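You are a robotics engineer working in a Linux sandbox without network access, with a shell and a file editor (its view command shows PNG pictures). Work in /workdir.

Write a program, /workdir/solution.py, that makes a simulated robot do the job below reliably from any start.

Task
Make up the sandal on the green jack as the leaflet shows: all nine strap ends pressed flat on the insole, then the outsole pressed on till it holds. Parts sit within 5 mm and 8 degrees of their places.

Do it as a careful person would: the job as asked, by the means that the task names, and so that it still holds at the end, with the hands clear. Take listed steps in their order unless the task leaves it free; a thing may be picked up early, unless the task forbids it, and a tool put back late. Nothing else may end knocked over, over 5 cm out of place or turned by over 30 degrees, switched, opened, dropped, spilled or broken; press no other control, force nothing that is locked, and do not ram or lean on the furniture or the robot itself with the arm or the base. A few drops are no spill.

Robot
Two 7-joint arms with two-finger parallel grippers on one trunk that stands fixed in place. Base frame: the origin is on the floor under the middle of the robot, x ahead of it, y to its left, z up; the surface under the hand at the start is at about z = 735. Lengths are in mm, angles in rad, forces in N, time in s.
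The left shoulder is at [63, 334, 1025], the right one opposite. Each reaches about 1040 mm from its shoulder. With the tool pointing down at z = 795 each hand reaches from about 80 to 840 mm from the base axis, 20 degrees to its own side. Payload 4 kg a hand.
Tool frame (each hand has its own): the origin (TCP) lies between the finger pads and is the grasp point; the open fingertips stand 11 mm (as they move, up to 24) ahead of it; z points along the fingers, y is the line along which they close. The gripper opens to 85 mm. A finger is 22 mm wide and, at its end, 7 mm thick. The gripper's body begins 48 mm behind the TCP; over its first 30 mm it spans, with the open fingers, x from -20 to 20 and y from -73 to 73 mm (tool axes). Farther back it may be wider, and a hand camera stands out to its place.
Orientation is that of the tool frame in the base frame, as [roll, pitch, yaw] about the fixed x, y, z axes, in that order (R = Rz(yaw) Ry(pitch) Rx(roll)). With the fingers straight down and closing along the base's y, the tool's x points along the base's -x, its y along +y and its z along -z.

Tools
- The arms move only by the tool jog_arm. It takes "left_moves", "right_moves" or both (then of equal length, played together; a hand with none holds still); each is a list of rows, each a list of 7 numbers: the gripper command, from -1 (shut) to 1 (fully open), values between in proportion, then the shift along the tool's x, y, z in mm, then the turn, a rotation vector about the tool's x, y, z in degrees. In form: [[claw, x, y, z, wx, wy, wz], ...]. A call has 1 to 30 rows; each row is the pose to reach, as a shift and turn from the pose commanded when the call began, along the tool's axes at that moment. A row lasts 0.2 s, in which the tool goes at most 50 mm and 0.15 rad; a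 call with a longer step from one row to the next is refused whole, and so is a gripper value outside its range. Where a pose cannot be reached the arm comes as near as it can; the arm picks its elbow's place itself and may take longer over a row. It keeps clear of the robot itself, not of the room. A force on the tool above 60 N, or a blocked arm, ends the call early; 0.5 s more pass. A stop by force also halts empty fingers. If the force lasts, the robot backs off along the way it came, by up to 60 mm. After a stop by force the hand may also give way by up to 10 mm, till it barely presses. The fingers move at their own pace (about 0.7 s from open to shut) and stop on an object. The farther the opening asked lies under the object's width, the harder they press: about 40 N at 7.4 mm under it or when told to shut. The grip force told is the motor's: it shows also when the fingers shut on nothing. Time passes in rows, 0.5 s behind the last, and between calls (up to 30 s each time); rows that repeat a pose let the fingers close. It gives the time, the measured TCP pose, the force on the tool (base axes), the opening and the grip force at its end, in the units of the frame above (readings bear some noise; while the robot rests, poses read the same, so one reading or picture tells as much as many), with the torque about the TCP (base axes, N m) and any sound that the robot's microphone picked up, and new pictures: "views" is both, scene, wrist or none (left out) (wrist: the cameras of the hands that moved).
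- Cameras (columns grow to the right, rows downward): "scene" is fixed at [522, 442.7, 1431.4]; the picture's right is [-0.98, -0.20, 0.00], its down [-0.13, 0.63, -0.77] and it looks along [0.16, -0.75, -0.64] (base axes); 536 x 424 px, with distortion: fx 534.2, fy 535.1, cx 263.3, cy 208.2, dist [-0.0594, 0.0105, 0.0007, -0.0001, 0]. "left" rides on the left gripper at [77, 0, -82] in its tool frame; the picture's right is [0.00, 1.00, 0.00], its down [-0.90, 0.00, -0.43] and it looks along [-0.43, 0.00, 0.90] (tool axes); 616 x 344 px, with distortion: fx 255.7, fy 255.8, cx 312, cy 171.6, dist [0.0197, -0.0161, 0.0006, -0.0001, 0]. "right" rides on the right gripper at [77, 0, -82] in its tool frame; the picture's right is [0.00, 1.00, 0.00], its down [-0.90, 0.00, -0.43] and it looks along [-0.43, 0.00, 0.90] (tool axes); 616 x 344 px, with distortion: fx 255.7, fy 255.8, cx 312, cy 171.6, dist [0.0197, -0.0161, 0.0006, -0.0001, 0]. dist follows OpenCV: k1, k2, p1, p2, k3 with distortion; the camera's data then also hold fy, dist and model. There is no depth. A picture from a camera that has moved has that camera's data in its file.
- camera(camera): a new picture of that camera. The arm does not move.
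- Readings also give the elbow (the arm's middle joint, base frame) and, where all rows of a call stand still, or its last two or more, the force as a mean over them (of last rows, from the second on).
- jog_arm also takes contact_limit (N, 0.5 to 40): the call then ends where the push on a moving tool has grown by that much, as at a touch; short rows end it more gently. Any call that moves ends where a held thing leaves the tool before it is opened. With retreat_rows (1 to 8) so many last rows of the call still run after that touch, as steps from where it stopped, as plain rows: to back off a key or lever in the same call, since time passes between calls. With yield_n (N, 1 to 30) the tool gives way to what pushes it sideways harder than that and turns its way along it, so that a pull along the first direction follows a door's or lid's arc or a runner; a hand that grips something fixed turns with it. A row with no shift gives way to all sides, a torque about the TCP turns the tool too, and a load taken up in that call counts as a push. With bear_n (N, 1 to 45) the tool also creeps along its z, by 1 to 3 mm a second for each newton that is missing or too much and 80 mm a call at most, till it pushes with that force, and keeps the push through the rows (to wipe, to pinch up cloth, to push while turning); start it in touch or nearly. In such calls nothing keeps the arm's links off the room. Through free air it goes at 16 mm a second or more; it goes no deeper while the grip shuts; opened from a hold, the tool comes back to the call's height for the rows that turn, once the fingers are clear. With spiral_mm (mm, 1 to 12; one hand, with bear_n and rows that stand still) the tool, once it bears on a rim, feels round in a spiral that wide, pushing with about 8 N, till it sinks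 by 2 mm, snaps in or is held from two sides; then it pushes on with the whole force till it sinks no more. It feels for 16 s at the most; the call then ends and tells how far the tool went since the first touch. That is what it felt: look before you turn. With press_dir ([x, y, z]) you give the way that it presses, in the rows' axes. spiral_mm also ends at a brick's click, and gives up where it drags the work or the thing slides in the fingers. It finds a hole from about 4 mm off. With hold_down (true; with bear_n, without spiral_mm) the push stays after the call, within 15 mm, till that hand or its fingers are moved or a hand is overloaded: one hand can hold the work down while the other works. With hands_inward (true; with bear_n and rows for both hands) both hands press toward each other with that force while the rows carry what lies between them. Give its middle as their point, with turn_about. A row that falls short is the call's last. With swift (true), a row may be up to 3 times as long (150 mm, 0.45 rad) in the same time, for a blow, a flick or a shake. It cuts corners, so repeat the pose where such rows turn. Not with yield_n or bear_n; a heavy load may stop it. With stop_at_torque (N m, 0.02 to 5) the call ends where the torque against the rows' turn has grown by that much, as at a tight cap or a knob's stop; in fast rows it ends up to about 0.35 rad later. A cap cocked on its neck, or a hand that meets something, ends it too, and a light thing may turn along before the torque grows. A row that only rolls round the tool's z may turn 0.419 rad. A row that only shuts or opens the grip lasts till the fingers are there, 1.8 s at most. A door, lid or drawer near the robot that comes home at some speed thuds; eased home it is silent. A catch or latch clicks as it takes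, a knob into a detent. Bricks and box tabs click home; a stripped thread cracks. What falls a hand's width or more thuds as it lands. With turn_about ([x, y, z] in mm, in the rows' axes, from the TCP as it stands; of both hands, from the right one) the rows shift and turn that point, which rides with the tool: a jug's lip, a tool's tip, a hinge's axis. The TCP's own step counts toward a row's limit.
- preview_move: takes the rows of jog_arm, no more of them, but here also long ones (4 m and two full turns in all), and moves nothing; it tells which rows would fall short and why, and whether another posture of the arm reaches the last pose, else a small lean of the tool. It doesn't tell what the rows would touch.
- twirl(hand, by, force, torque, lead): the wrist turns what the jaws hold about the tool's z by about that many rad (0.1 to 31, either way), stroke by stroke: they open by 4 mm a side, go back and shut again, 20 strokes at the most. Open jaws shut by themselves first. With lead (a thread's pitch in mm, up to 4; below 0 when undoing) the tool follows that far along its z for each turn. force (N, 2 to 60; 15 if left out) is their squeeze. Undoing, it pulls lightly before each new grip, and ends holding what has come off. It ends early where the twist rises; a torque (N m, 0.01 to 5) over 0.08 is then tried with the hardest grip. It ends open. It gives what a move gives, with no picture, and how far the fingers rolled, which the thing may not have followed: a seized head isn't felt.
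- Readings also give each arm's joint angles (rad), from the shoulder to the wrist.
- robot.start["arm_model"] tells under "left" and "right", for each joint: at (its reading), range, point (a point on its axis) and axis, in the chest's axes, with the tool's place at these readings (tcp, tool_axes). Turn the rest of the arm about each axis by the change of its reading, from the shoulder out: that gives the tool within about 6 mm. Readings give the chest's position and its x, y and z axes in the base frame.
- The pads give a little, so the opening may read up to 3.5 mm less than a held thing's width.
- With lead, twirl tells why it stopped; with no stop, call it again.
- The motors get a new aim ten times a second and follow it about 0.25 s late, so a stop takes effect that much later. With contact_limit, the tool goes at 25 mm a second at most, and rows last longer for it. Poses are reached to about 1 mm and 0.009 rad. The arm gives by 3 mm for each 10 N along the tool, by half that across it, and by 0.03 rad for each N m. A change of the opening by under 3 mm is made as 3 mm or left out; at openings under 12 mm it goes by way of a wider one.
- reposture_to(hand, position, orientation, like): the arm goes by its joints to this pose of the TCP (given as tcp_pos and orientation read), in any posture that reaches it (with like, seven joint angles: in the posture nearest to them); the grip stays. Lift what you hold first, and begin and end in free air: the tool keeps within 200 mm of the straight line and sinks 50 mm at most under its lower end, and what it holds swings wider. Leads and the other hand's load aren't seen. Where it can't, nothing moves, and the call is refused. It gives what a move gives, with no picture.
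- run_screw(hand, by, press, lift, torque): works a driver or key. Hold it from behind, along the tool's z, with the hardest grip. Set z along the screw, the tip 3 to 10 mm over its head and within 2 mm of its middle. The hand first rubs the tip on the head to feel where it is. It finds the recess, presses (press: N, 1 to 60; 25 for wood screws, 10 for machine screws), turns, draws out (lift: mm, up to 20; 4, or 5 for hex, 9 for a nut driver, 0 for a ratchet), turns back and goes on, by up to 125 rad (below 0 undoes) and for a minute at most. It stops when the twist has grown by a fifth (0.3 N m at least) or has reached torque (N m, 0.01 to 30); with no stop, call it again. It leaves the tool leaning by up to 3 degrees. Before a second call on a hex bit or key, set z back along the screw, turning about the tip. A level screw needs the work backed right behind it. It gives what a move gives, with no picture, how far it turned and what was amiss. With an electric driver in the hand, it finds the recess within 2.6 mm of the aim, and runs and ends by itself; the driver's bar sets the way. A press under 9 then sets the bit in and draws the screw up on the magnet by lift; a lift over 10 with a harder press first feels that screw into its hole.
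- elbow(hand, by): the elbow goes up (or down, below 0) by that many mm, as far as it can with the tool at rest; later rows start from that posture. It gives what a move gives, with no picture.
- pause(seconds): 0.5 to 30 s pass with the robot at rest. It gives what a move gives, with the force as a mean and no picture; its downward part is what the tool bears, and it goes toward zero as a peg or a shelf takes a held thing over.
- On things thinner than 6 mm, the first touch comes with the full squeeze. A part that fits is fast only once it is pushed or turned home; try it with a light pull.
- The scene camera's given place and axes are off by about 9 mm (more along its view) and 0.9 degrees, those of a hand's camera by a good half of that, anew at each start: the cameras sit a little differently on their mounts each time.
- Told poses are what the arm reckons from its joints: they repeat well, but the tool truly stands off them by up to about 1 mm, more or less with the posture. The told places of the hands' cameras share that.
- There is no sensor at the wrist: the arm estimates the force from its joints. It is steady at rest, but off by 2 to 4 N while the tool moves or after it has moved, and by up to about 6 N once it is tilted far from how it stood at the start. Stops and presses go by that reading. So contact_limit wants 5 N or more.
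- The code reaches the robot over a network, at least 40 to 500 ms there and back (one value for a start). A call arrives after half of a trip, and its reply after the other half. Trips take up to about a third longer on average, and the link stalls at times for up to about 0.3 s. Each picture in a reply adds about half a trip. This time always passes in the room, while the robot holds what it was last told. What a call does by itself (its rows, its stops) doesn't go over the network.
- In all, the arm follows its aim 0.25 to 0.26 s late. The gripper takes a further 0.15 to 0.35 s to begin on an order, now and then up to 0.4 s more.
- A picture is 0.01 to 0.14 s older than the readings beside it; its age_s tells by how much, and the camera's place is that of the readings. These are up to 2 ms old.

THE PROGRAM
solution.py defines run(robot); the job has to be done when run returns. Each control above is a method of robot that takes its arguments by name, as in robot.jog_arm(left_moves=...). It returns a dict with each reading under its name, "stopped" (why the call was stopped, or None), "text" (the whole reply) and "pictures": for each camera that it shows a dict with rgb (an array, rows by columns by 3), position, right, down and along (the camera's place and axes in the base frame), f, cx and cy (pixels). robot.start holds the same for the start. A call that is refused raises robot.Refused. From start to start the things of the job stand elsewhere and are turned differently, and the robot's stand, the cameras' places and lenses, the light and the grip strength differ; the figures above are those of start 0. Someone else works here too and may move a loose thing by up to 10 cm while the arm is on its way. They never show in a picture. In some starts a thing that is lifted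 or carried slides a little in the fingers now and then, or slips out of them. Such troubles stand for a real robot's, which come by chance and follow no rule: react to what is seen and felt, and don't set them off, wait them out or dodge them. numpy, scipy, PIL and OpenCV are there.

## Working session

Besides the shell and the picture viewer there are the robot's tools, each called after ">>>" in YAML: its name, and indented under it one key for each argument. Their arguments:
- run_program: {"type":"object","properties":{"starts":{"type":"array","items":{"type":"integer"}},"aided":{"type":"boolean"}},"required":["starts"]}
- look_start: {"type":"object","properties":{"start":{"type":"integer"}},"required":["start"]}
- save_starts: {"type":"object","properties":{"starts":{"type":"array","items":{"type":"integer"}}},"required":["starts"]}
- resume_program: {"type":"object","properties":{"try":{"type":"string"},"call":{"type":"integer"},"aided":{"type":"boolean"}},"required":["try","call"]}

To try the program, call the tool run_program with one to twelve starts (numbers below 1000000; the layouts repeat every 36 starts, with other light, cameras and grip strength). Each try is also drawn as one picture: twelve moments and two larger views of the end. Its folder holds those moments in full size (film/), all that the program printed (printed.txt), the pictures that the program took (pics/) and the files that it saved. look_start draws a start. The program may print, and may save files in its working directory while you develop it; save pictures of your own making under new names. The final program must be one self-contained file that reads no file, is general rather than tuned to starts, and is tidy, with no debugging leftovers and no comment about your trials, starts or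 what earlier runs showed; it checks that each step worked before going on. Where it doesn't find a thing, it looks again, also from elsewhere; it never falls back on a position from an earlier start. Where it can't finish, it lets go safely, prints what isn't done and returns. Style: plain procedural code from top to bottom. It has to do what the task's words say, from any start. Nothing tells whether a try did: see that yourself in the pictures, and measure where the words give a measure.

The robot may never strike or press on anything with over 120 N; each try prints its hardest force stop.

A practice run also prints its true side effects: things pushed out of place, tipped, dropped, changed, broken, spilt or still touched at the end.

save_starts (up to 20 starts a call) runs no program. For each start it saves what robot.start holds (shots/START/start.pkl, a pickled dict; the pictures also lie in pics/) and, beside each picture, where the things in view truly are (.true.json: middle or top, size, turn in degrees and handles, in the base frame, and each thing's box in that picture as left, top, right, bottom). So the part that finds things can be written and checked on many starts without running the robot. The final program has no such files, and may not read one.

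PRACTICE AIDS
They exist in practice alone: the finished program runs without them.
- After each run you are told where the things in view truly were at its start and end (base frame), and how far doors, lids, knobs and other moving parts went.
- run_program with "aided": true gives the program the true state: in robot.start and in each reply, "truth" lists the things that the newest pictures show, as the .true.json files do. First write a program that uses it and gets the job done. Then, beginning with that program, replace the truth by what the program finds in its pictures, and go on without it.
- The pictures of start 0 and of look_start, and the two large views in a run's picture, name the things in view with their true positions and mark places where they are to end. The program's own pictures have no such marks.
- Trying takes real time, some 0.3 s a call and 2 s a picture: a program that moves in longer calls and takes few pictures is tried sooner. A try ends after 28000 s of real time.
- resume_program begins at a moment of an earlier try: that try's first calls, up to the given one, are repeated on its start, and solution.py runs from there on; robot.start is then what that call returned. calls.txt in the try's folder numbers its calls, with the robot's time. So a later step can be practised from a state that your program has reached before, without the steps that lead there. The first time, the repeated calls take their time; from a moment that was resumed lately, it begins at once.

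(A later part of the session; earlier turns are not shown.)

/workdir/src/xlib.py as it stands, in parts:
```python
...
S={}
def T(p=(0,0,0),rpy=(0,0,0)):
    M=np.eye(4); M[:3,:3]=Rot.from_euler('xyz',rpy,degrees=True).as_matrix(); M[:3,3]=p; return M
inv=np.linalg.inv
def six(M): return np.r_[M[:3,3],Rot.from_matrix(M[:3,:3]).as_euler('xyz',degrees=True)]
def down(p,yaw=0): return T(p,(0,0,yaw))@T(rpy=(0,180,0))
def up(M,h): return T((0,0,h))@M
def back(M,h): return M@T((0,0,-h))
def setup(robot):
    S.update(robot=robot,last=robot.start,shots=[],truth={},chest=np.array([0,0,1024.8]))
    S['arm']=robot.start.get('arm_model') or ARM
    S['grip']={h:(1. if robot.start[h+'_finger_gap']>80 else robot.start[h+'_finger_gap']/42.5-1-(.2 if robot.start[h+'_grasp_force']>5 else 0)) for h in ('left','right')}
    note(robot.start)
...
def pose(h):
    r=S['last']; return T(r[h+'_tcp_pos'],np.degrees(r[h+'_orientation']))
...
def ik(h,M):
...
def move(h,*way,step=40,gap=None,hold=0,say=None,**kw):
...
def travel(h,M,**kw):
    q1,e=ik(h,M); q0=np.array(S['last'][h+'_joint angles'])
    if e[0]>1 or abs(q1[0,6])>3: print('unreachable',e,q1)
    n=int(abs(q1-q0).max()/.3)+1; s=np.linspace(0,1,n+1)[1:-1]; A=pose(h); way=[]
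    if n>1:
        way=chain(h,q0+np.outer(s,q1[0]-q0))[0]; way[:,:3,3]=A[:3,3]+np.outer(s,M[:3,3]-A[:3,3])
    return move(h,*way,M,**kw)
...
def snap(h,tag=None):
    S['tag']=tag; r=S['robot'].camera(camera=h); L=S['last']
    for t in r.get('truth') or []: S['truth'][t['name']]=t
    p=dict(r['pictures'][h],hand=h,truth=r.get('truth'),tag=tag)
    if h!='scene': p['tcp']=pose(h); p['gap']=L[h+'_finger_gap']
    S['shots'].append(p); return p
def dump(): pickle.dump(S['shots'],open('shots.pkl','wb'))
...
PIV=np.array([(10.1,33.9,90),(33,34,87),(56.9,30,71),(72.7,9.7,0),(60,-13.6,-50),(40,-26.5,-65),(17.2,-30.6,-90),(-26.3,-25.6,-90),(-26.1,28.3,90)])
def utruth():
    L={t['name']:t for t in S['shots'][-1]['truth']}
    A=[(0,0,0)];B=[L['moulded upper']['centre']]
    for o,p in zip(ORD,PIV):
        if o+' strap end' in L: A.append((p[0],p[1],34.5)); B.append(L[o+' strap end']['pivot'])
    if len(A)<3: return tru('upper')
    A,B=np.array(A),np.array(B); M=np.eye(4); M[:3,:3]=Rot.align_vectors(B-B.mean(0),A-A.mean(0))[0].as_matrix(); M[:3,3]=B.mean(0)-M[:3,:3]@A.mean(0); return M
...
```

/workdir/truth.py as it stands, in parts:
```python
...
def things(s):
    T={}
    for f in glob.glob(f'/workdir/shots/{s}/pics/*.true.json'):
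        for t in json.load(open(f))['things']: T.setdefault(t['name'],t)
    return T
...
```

```bash
cd /workdir; export OMP_NUM_THREADS=1 OPENBLAS_NUM_THREADS=1; cat > t.py <<'E'
import sys; sys.path.insert(0,'src')
import xlib
from xlib import *
from truth import things
for s in range(36):
    t=things(s); S['shots']=[dict(truth=list(t.values()))]; S['truth']=t
    if 'moulded upper' not in t: print(s,'none'); continue
    U=utruth(); r=t.get('toe rest',{})
    print(s,six(U),t['moulded upper']['tilt'],'z',U[:3,2]*100,'rest',r.get('centre'),r.get('yaw'),'last',t.get('drilled last',{}).get('centre'))
E
python t.py
cat > src/x2.py <<'E'
J=T((611.3,-92.6,735),(0,0,5.16))
def run(robot):
    setup(robot); h='left'; snap(h)
    U=utruth(); P=J@T((6.9,-2,84.4)); best=None
    for k,sg in ((8,1),(7,-1)):
        G=T((*PIV[k][:2],18),(-30*sg,0,0))@down((0,0,13.5),90*sg)
        q,e=ik(h,[U@G,P@G]); print(sg,q,e); c=abs(q[:,6]).max()+e.max()
        if best is None or c<best[0]: best=c,G
    G=best[1]
    travel(h,back(U@G,70),gap=27,say='pre'); snap(h)
    move(h,U@G,step=15,contact_limit=6,say='in'); snap(h); print(six(inv(U)@utruth()))
    move(h,gap=0,hold=5,say='shut'); snap(h); print(six(inv(U)@utruth()))
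    move(h,up(U@G,30),step=10,say='lift')
    move(h,up(U@G,170),say='lift'); snap(h); print(six(inv(pose(h)@inv(G))@utruth()))
    travel(h,up(P@G,80),say='over'); snap(h); print(six(inv(pose(h)@inv(G))@utruth()))
    P=P@inv(utruth())@pose(h)
    move(h,up(P,55)); move(h,up(P,8),step=8,contact_limit=5,say='near'); snap(h); print(six(inv(J)@utruth()))
    move(h,up(P,-4),step=2,contact_limit=5,say='down'); snap(h); print(six(inv(J)@utruth()))
    move(h,gap=24,hold=4,say='open')
    move(h,back(pose(h),50),up(back(pose(h),50),50),step=15,say='out'); snap(h); print(six(inv(J)@utruth()))
    dump()
E
cat src/arm.py src/xlib.py src/x2.py > solution.py
```

```text
0 [ 567.2  -36.   769.4   -0.    -0.1 -157.3] 0 z [  0.2   0.  100. ] rest None None last [536.0, -341.0, 786.0]
1 [ 734.1 -161.9  770.8  -24.3   29.4 -117. ] 37 z [ 16.5 -58.5  79.4] rest [603.0, 27.0, 753.0] 2.0 last [507.0, -213.0, 786.0]
2 [534.1 166.8 769.4  -0.   -0.  -91.4] 0 z [  0.    0.1 100. ] rest None None last [574.0, -201.0, 786.0]
3 [444.2 -80.1 769.4   0.   -0.  -15.2] 0 z [ -0.1  -0.  100. ] rest [507.0, -5.0, 753.0] 18.0 last [531.0, -241.0, 786.0]
4 [540.2 -59.2 769.6  22.3  27.6  27.3] 35 z [ 55.4 -14.   82. ] rest [560.0, 3.0, 753.0] 0.0 last [577.0, -268.0, 786.0]
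5 [533.1  35.8 765.  -68.3   3.3  11.5] 69 z [-16.4  91.5  36.9] rest [539.0, -44.0, 753.0] 24.0 last [526.0, -292.0, 786.0]
6 [530.1 -84.8 781.4   0.   -0.   61.7] 0 z [  0.  -0. 100.] rest None None last [535.0, -360.0, 786.0]
7 [586.3  19.2 769.4  -0.1  -0.  -18. ] 0 z [ -0.    0.1 100. ] rest None None last [590.0, -352.0, 786.0]
8 [483.6 -31.  781.5  -0.    0.  149.9] 0 z [ -0.1  -0.1 100. ] rest None None last [669.0, -271.0, 786.0]
9 [ 516.2 -135.5  765.9   54.9   20.1 -121.7] 58 z [-80.   26.2  54. ] rest None None last [534.0, -333.0, 786.0]
10 [ 437.4  -58.8  768.7   26.    30.9 -135.6] 40 z [-63.7  -0.9  77.1] rest [550.0, -37.0, 753.0] 4.0 last [599.0, -289.0, 786.0]
11 [495.9 -86.7 769.4   0.   -0.1 -87.2] 0 z [ -0.1   0.2 100. ] rest [574.0, 20.0, 753.0] 11.0 last [682.0, -300.0, 786.0]
12 [459.7  81.3 769.8   7.1  37.3  75.7] 38 z [26.8 55.3 78.9] rest [466.0, 0.0, 753.0] -19.0 last [598.0, -244.0, 786.0]
13 [ 543.1 -110.3  781.4    0.     0.   -51.4] 0 z [ -0.  -0. 100.] rest None None last [495.0, -293.0, 786.0]
14 [601.8  31.3 769.4   0.   -0.1 -58.3] 0 z [ -0.1   0.2 100. ] rest [612.0, -50.0, 753.0] -2.0 last [609.0, -250.0, 786.0]
15 [608.5 -49.1 770.4  18.7  23.8 -18.6] 30 z [ 25.9 -42.6  86.7] rest [600.0, 8.0, 753.0] 3.0 last [642.0, -295.0, 786.0]
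16 [ 490.2  148.3  762.7   66.2    8.7 -129.2] 66 z [-74.8  53.   39.9] rest [611.0, 119.0, 753.0] 14.0 last [529.0, -234.0, 786.0]
17 [ 472.5   57.3  762.6   65.9    8.7 -119.2] 66 z [-82.7  39.1  40.4] rest [593.0, 54.0, 753.0] 43.0 last [678.0, -267.0, 786.0]
18 [546.3  17.2 781.4   0.1  -0.1 129.4] 0 z [  0.2   0.  100. ] rest None None last [595.0, -274.0, 786.0]
19 [ 497.5  -13.9  769.7    6.8   37.2 -134.4] 38 z [-50.5 -34.7  79.1] rest [562.0, 90.0, 753.0] 18.0 last [647.0, -273.0, 786.0]
20 [ 542.4 -224.9  769.5   -0.     0.    -5.1] 0 z [  0.   0. 100.] rest [646.0, -156.0, 753.0] -8.0 last [605.0, -413.0, 786.0]
21 [688.8  -2.9 769.4   0.   -0.  125.4] 0 z [  0.1  -0.1 100. ] rest [556.0, 52.0, 753.0] 11.0 last [592.0, -232.0, 786.0]
22 [600.  24. 769.   0.   0. -55.] 0 z [  0.  -0. 100.] rest None None last [613.0, -325.0, 786.0]
23 [533.4  24.  765.   63.5  13.7 143.5] 64 z [44.7 78.2 43.4] rest [565.0, -53.0, 753.0] 27.0 last [666.0, -249.0, 786.0]
24 [558.9 -72.8 770.8 -20.9  30.8 -40. ] 37 z [59.6 -3.4 80.3] rest [576.0, -16.0, 753.0] 3.0 last [574.0, -347.0, 786.0]
25 [ 546.9   71.7  769.4   -0.1   -0.  -173. ] 0 z [  0.1  -0.1 100. ] rest [587.0, -13.0, 753.0] -1.0 last [550.0, -285.0, 786.0]
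26 [538.7  18.1 764.3  62.6   7.1   9.9] 63 z [ 20.9 -86.5  45.6] rest [542.0, 77.0, 753.0] -6.0 last [536.0, -192.0, 786.0]
27 [498.   31.  769.4  -0.   -0.1 -35.2] 0 z [ -0.1   0.1 100. ] rest [526.0, -31.0, 753.0] -16.0 last [624.0, -292.0, 786.0]
28 [417.2 -71.8 765.  -68.5   2.9 130.3] 69 z [-72.2 -58.7  36.6] rest [510.0, -31.0, 753.0] 4.0 last [580.0, -286.0, 786.0]
29 [404.8  97.3 769.4   0.   -0.1 -64.5] 0 z [ -0.1   0.2 100. ] rest None None last [638.0, -256.0, 786.0]
30 [585.9 -49.8 769.4  -0.1  -0.1  34.7] 0 z [ -0.2   0.  100. ] rest [620.0, 27.0, 753.0] 14.0 last [565.0, -236.0, 786.0]
31 [471.2 -41.2 781.4   0.1  -0.   20.1] 0 z [ -0.   -0.2 100. ] rest [526.0, -50.0, 753.0] 5.0 last [619.0, -328.0, 786.0]
32 [646.1  91.1 769.4   0.   -0.   -1.5] 0 z [ -0.1   0.  100. ] rest [663.0, 156.0, 753.0] -4.0 last [760.0, -78.0, 786.0]
33 [652.2 101.6 762.7  66.2   8.8 147.7] 66 z [43.7 80.6 39.9] rest None None last [714.0, -289.0, 786.0]
34 [ 647.5 -132.1  781.4    0.1   -0.1  -34.9] 0 z [ -0.3  -0.  100. ] rest None None last [658.0, -426.0, 786.0]
35 [616.5   9.1 769.4   0.1  -0.1 142.4] 0 z [  0.3   0.  100. ] rest [507.0, 67.0, 753.0] 7.0 last [683.0, -251.0, 786.0]
```

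>>> resume_program:
  try: "007_start29"
  call: 2
  aided: true

```text
start 29: the program ran to its end; ended at 40 s after 20 calls; force stops 0; side effects: none; picture: runs/018_start29/film.png
truly, at the start (base frame, mm): moulded upper middle [405.0, 97.0, 769.0], turned -65.0 degrees; drilled last middle [638.0, -256.0, 786.0], turned -30.0 degrees; cemented insole middle [794.0, -232.0, 749.0], turned -83.0 degrees; filled outsole middle [747.0, 3.0, 742.0], turned -73.0 degrees; ninth strap end middle [424.0, 135.0, 811.0], turned to 125.0 degrees (shut 0.0, open 125.0); first strap end middle [444.0, 105.0, 810.0], turned to 125.0 degrees (shut 0.0, open 125.0); second strap end middle [454.0, 84.0, 810.0], turned to 125.0 degrees (shut 0.0, open 125.0); eighth strap end middle [366.0, 108.0, 811.0], turned to 125.0 degrees (shut 0.0, open 125.0); third strap end middle [461.0, 59.0, 810.0], turned to 125.0 degrees (shut 0.0, open 125.0); seventh strap end middle [381.0, 67.0, 810.0], turned to 125.0 degrees (shut 0.0, open 125.0); sixth strap end middle [395.0, 47.0, 810.0], turned to 125.0 degrees (shut 0.0, open 125.0); fifth strap end middle [417.0, 33.0, 810.0], turned to 125.0 degrees (shut 0.0, open 125.0); fourth strap end middle [447.0, 32.0, 810.0], turned to 125.0 degrees (shut 0.0, open 125.0); peg block middle [617.0, -245.0, 753.0], turned -30.0 degrees; left footbed middle [609.0, -394.0, 750.0], turned 5.0 degrees; rib rest middle [608.0, -394.0, 741.0], turned 5.0 degrees
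truly, at the end (base frame, mm): moulded upper middle [619.0, -93.0, 819.0], turned 5.0 degrees; drilled last middle [638.0, -256.0, 786.0], turned -30.0 degrees; cemented insole middle [794.0, -232.0, 749.0], turned -83.0 degrees; filled outsole middle [747.0, 3.0, 742.0], turned -73.0 degrees; ninth strap end middle [589.0, -62.0, 861.0], turned to 125.0 degrees (shut 0.0, open 125.0); first strap end middle [625.0, -54.0, 860.0], turned to 125.0 degrees (shut 0.0, open 125.0); second strap end middle [648.0, -52.0, 860.0], turned to 125.0 degrees (shut 0.0, open 125.0); third strap end middle [673.0, -54.0, 860.0], turned to 125.0 degrees (shut 0.0, open 125.0); eighth strap end middle [595.0, -127.0, 861.0], turned to 125.0 degrees (shut 0.0, open 125.0); seventh strap end middle [639.0, -127.0, 860.0], turned to 125.0 degrees (shut 0.0, open 125.0); sixth strap end middle [663.0, -120.0, 860.0], turned to 125.0 degrees (shut 0.0, open 125.0); fourth strap end middle [694.0, -77.0, 860.0], turned to 125.0 degrees (shut 0.0, open 125.0); fifth strap end middle [683.0, -104.0, 860.0], turned to 125.0 degrees (shut 0.0, open 125.0); toe rest middle [478.0, 51.0, 753.0], turned 8.0 degrees; peg block middle [617.0, -245.0, 753.0], turned -30.0 degrees; leaflet middle [940.0, -87.0, 868.0], turned -87.0 degrees
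truly, parts that move: ninth strap end turns from 0 (shut) to 125 (open) degrees: 125 at the start, 125 to 125 on the way, 125 at the end; first strap end turns from 0 (shut) to 125 (open) degrees: 125 at the start, 125 to 125 on the way, 125 at the end; second strap end turns from 0 (shut) to 125 (open) degrees: 125 at the start, 125 to 125 on the way, 125 at the end; eighth strap end turns from 0 (shut) to 125 (open) degrees: 125 at the start, 125 to 125 on the way, 125 at the end; third strap end turns from 0 (shut) to 125 (open) degrees: 125 at the start, 125 to 125 on the way, 125 at the end; seventh strap end turns from 0 (shut) to 125 (open) degrees: 125 at the start, 125 to 125 on the way, 125 at the end; sixth strap end turns from 0 (shut) to 125 (open) degrees: 125 at the start, 125 to 125 on the way, 125 at the end; fifth strap end turns from 0 (shut) to 125 (open) degrees: 125 at the start, 125 to 125 on the way, 125 at the end
1 [[ 0.2  0.8 -0.1  1.6 -0.3  1.1  2.6]
 [ 0.3  0.9 -0.2  1.4 -0.5  0.7  1.4]] [0. 0.]
-1 [[ 1.4  0.6  0.4  2.2  0.9  0.3 -2.3]
 [ 0.8  1.7  0.3  0.2  0.   1.9 -2.4]] [  0.  329.8]
pre t 17.1 left None at [457.  151.6 860.3] err [-0.   0.3 -0.7  0.4 -0.1  0.1] F [1.1, 0.8, -0.7] gap 27.3 0.0 None
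in t 21.0 left stopped in row 5 (left hand): the force on the tool changed by as much as was asked; the commanded pose now lies on the row's line, as far along as the tool got at [426.9 136.3 801.1] err [-0.4 -0.4 -2.6 -0.1  0.1  0. ] F [1.7, 1.1, 0.8] gap 27.3 0.0 None
[ 0.1 -2.   0.  -0.1  0.  -0.3]
shut t 23.4 left None at [427.  136.2 801.1] err [-0.  -0.1 -0.  -0.  -0.1 -0.1] F [1.8, 1.1, 0.7] gap 14.1 38.9 None
[ 0.3 -2.   0.  -0.1  0.  -0.7]
lift t 24.7 left None at [425.5 136.9 829.6] err [-0.3  0.7 -0.8 -0.   0.  -0.1] F [1.0, 1.9, -1.4] gap 14.1 38.2 None
lift t 26.2 left None at [424.7 136.  969.1] err [ 0.4  0.3  0.2 -0.1 -0.   0. ] F [0.8, 1.1, -0.4] gap 14.1 38.5 None
[-0.2 -3.7 -2.   0.   0.  -0.4]
over t 29.4 left None at [589.1 -61.3 929.3] err [ 0.   0.1 -0.2  0.1  0.4  0.1] F [-1.7, 0.2, 0.3] gap 14.1 38.8 None
[-1.5 -4.1 -2.1 -0.1  0.1 -0.6]
near t 32.9 left None at [589.3 -57.5 858.4] err [-0.5  0.6  0.7 -0.1 -0.1 -0.1] F [-0.2, 0.5, 0.0] gap 14.1 38.8 None
[ 7.4 -1.4 91.4  0.1 -0.1  0.4]
down t 35.1 left stopped in row 6 (left hand): the force on the tool changed by as much as was asked; the commanded pose now lies on the row's line, as far along as the tool got at [589.9 -58.  851.3] err [ 2.4  0.  -3.3  0.3 -0.1  0.1] F [-0.9, 0.6, 1.6] gap 14.1 38.4 None
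[ 8.3 -1.5 84.6  0.3 -0.4  0.5]
open t 37.2 left None at [589.9 -58.  851.4] err [ 0.  -0.  -0.1  0.   0.   0. ] F [-1.0, 0.4, 0.9] gap 24.0 0.0 None
out t 39.4 left None at [587.5 -32.7 945.6] err [-0.1 -0.5 -1.   0.   0.   0. ] F [-2.1, 0.2, -1.7] gap 24.0 0.0 None
[ 7.3 -1.4 84.4  0.1 -0.1  0.3]
```

```bash
cd /workdir && ls -la && ls src runs && cat src/xlib.py && cat src/x2.py
```

```text
total 156
drwxr-xr-x  8 agent agent 4096 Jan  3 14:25 .
drwxr-xr-x 22 root  root  4096 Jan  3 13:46 ..
-rw-r--r--  1 agent agent  550 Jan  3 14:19 a.txt
-rw-r--r--  1 agent agent 2799 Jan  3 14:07 ba.py
-rw-r--r--  1 agent agent 1122 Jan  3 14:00 cam.py
-rw-r--r--  1 agent agent  720 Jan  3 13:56 e1.py
-rw-r--r--  1 agent agent  906 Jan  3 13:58 e2.py
-rw-r--r--  1 agent agent 1341 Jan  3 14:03 e3.py
-rw-r--r--  1 agent agent 4869 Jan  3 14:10 fit.py
-rw-r--r--  1 agent agent  929 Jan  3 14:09 jack.pkl
-rw-r--r--  1 agent agent 1056 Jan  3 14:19 jack_cam.pkl
-rw-r--r--  1 agent agent 1056 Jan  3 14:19 jack_tcp.pkl
-rw-r--r--  1 agent agent 2774 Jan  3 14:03 kin.py
-rw-r--r--  1 agent agent 2646 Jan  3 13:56 lib0.py
-rw-r--r--  1 agent agent 1288 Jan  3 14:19 mcal.py
-rw-r--r--  1 agent agent 1735 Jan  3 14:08 mjack.py
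-rw-r--r--  1 agent agent 4216 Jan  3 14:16 mlast.py
-rw-r--r--  1 agent agent 3624 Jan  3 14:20 mlast2.py
-rw-r--r--  1 agent agent  620 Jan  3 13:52 mont.py
-rw-r--r--  1 agent agent 4606 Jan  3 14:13 mupper.py
-rw-r--r--  1 agent agent 3150 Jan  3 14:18 parts.pkl
-rw-r--r--  1 agent agent 1730 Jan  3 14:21 parts2.pkl
drwxr-xr-x  2 agent agent 4096 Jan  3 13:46 pics
drwxr-xr-x 18 agent agent 4096 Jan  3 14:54 runs
drwxr-xr-x 40 agent agent 4096 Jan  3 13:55 shots
-rw-r--r--  1 agent agent 8695 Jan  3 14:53 solution.py
drwxr-xr-x  2 agent agent 4096 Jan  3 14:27 src
drwxr-xr-x  3 agent agent 4096 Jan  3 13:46 start0
-rw-r--r--  1 agent agent 1189 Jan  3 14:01 straps.pkl
-rw-r--r--  1 agent agent  429 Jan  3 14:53 t.py
-rw-r--r--  1 agent agent 1521 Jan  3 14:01 truth.py
-rw-r--r--  1 agent agent  535 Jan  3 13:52 tt.py
-rw-r--r--  1 agent agent 2466 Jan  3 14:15 upper.pkl
drwxr-xr-x  2 agent agent 4096 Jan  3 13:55 v
runs:
002_start1
004_start0
005_start0
006_start29
007_start29
008_start29
009_start29
010_start29
011_start29
012_start29
013_start29
014_start29
015_start29
016_start29
017_start29
018_start29

src:
arm.py
x1.py
x2.py
xlib.py
import numpy as np, pickle, time
from scipy.spatial.transform import Rotation as Rot
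np.set_printoptions(precision=1,suppress=True,linewidth=170)
S={}
def T(p=(0,0,0),rpy=(0,0,0)):
    M=np.eye(4); M[:3,:3]=Rot.from_euler('xyz',rpy,degrees=True).as_matrix(); M[:3,3]=p; return M
inv=np.linalg.inv
def six(M): return np.r_[M[:3,3],Rot.from_matrix(M[:3,:3]).as_euler('xyz',degrees=True)]
def down(p,yaw=0): return T(p,(0,0,yaw))@T(rpy=(0,180,0))
def up(M,h): return T((0,0,h))@M
def back(M,h): return M@T((0,0,-h))
def setup(robot):
    S.update(robot=robot,last=robot.start,shots=[],truth={},chest=np.array([0,0,1024.8]))
    S['arm']=robot.start.get('arm_model') or ARM
    S['grip']={h:(1. if robot.start[h+'_finger_gap']>80 else robot.start[h+'_finger_gap']/42.5-1-(.2 if robot.start[h+'_grasp_force']>5 else 0)) for h in ('left','right')}
    note(robot.start)
def note(r):
    S['last']=r
    for t in r.get('truth') or []: S['truth'][t['name']]=t
    for k,p in (r.get('pictures') or {}).items():
        p=dict(p,hand=k,truth=r.get('truth'),tag=S.get('tag'))
        if k!='scene': p['tcp']=pose(k); p['gap']=r[k+'_finger_gap']
        S['shots'].append(p)
    return r
def pose(h):
    r=S['last']; return T(r[h+'_tcp_pos'],np.degrees(r[h+'_orientation']))
def chain(h,q):
    m=S['arm'][h]; q=np.atleast_2d(q); n=len(q)
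    R=np.tile(np.eye(3),(n,1,1)); t=np.zeros((n,3)); P=[];A=[]
    for j in range(7):
        a=np.array(m['axis'][j]); a=a/np.linalg.norm(a); c=np.array(m['point'][j])
        P.append(R@c+t); A.append(R@a)
        Q=Rot.from_rotvec(np.outer(q[:,j]-m['at'][j],a)).as_matrix()
        R=R@Q; t=P[-1]-R@c
    c0=S['chest']; M=np.tile(np.eye(4),(n,1,1)); M[:,:3,3]=R@np.array(m['tcp'])+t+c0; M[:,:3,:3]=R@Rot.from_matrix(np.array(m['tool_axes']).T).as_matrix()
    return M, np.stack(P,1)+c0, np.stack(A,1)
def ik(h,M):
    M=np.reshape(M,(-1,4,4)); p=M[:,:3,3]; R=M[:,:3,:3]; n=len(p); m=S['arm'][h]
    lo,hi=np.array(m['range']).T
    w=p-309*R[:,:,2]-np.array(m['point'][1])-S['chest']
    q=np.tile([0,.6,0,1.4,0,1.0,0],(n,1)); q[:,0]=np.arctan2(w[:,1],w[:,0])*m['axis'][0][2]
    for it in range(50):
        X,P,A=chain(h,q); x=X[:,:3,3]; Rx=X[:,:3,:3]
        e=np.c_[p-x,300*Rot.from_matrix(R@Rx.transpose(0,2,1)).as_rotvec()]
        if it==0:
            tw=Rot.from_matrix(Rx.transpose(0,2,1)@R).as_quat(); 
            q[:,6]+=2*np.arctan2(tw[:,2],tw[:,3])*np.sign((A[:,6]*Rx[:,:,2]).sum(1)); continue
        J=np.concatenate([np.cross(A,x[:,None]-P),300*A],2).transpose(0,2,1)
        G=J.transpose(0,2,1)@np.linalg.inv(J@J.transpose(0,2,1)+(400 if it<35 else 25)*np.eye(6))
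        pull=-0.15*q*[0,0,1,0,.3,0,0]*(it<35)
        dq=(G@e[:,:,None])[:,:,0]+pull-(G@J@pull[:,:,None])[:,:,0]
        q+=dq*np.minimum(1,0.3/(abs(dq).max(1,keepdims=True)+1e-9))
        q[:,:6]=np.clip(q[:,:6],lo[:6]+[.1,.1,.1,.2,.1,.1],hi[:6]-.1)
    q[:,6]=(q[:,6]+np.pi)%(2*np.pi)-np.pi
    return q,np.linalg.norm(e,axis=1)
def between(A,B,step,ang=.13):
    w=Rot.from_matrix(A[:3,:3].T@B[:3,:3]).as_rotvec(); n=max(1,int(np.ceil(max(np.linalg.norm(B[:3,3]-A[:3,3])/step,np.linalg.norm(w)/ang)))); out=[]
    for k in range(1,n+1):
        M=np.eye(4); M[:3,:3]=A[:3,:3]@Rot.from_rotvec(w*k/n).as_matrix(); M[:3,3]=A[:3,3]+(B[:3,3]-A[:3,3])*k/n; out.append(M)
    return out
def move(h,*way,step=40,gap=None,hold=0,say=None,**kw):
    if gap is not None: S['grip'][h]=gap/42.5-1
    A=pose(h); path=[]
    for B in way or [A]: path+=between(A,B,step); A=B
    path+=[A]*hold; ref=inv(pose(h))
    while path:
        rows=[[float(x) for x in (max(-1,S['grip'][h]),*D[:3,3],*np.degrees(Rot.from_matrix(D[:3,:3]).as_rotvec()))] for D in ref@np.array(path[:30])]
        r=note(S['robot'].jog_arm(**{h+'_moves':rows},**kw)); ref=inv(path[:30][-1]); path=path[30:]
        if r['stopped']: break
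    e=six(inv(A)@pose(h))
    if say or r['stopped'] or abs(e).max()>2: print(say,'t',r['time'],h,r['stopped'],'at',pose(h)[:3,3],'err',e,'F',r[h+'_force'],'gap',r[h+'_finger_gap'],r[h+'_grasp_force'],r.get('sound'))
    return r
def travel(h,M,**kw):
    q1,e=ik(h,M); q0=np.array(S['last'][h+'_joint angles'])
    if e[0]>1 or abs(q1[0,6])>3: print('unreachable',e,q1)
    n=int(abs(q1-q0).max()/.3)+1; s=np.linspace(0,1,n+1)[1:-1]; A=pose(h); way=[]
    if n>1:
        way=chain(h,q0+np.outer(s,q1[0]-q0))[0]; way[:,:3,3]=A[:3,3]+np.outer(s,M[:3,3]-A[:3,3])
    return move(h,*way,M,**kw)
CAM=T((76.5,0,-81.35),(-25.5,0,90))
def campose(target,dist,az,tilt,upd=10):
    return T(target,(0,0,az))@T(rpy=(0,-tilt,0))@T((0,0,dist))@T(rpy=(0,-upd,0))@T(rpy=(180,0,90))@inv(CAM)
def snap(h,tag=None):
    S['tag']=tag; r=S['robot'].camera(camera=h); L=S['last']
    for t in r.get('truth') or []: S['truth'][t['name']]=t
    p=dict(r['pictures'][h],hand=h,truth=r.get('truth'),tag=tag)
    if h!='scene': p['tcp']=pose(h); p['gap']=L[h+'_finger_gap']
    S['shots'].append(p); return p
def dump(): pickle.dump(S['shots'],open('shots.pkl','wb'))
def tru(n):
    t=[v for k,v in S['truth'].items() if k.endswith(n)][0]; return T(t['centre'],(0,0,t['yaw']))
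def show(*ns):
    for n in ns:
        for k,t in S['truth'].items():
            if k.endswith(n): print('   ',k,t['centre'],t.get('yaw'),t.get('tilt'),t.get('now'),t.get('pivot'))
ORD='first second third fourth fifth sixth seventh eighth ninth'.split()
PIV=np.array([(10.1,33.9,90),(33,34,87),(56.9,30,71),(72.7,9.7,0),(60,-13.6,-50),(40,-26.5,-65),(17.2,-30.6,-90),(-26.3,-25.6,-90),(-26.1,28.3,90)])
def utruth():
    L={t['name']:t for t in S['shots'][-1]['truth']}
    A=[(0,0,0)];B=[L['moulded upper']['centre']]
    for o,p in zip(ORD,PIV):
        if o+' strap end' in L: A.append((p[0],p[1],34.5)); B.append(L[o+' strap end']['pivot'])
    if len(A)<3: return tru('upper')
    A,B=np.array(A),np.array(B); M=np.eye(4); M[:3,:3]=Rot.align_vectors(B-B.mean(0),A-A.mean(0))[0].as_matrix(); M[:3,3]=B.mean(0)-M[:3,:3]@A.mean(0); return M
def rel(n): return six(inv(J)@tru(n))
J=T((611.3,-92.6,735),(0,0,5.16))
def run(robot):
    setup(robot); h='left'; snap(h)
    U=utruth(); P=J@T((6.9,-2,84.4)); best=None
    for k,sg in ((8,1),(7,-1)):
        G=T((*PIV[k][:2],18),(-30*sg,0,0))@down((0,0,13.5),90*sg)
        q,e=ik(h,[U@G,P@G]); print(sg,q,e); c=abs(q[:,6]).max()+e.max()
        if best is None or c<best[0]: best=c,G
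    G=best[1]
    travel(h,back(U@G,70),gap=27,say='pre'); snap(h)
    move(h,U@G,step=15,contact_limit=6,say='in'); snap(h); print(six(inv(U)@utruth()))
    move(h,gap=0,hold=5,say='shut'); snap(h); print(six(inv(U)@utruth()))
    move(h,up(U@G,30),step=10,say='lift')
    move(h,up(U@G,170),say='lift'); snap(h); print(six(inv(pose(h)@inv(G))@utruth()))
    travel(h,up(P@G,80),say='over'); snap(h); print(six(inv(pose(h)@inv(G))@utruth()))
    P=P@inv(utruth())@pose(h)
    move(h,up(P,55)); move(h,up(P,8),step=8,contact_limit=5,say='near'); snap(h); print(six(inv(J)@utruth()))
    move(h,up(P,-4),step=2,contact_limit=5,say='down'); snap(h); print(six(inv(J)@utruth()))
    move(h,gap=24,hold=4,say='open')
    move(h,back(pose(h),50),up(back(pose(h),50),50),step=15,say='out'); snap(h); print(six(inv(J)@utruth()))
    dump()
```

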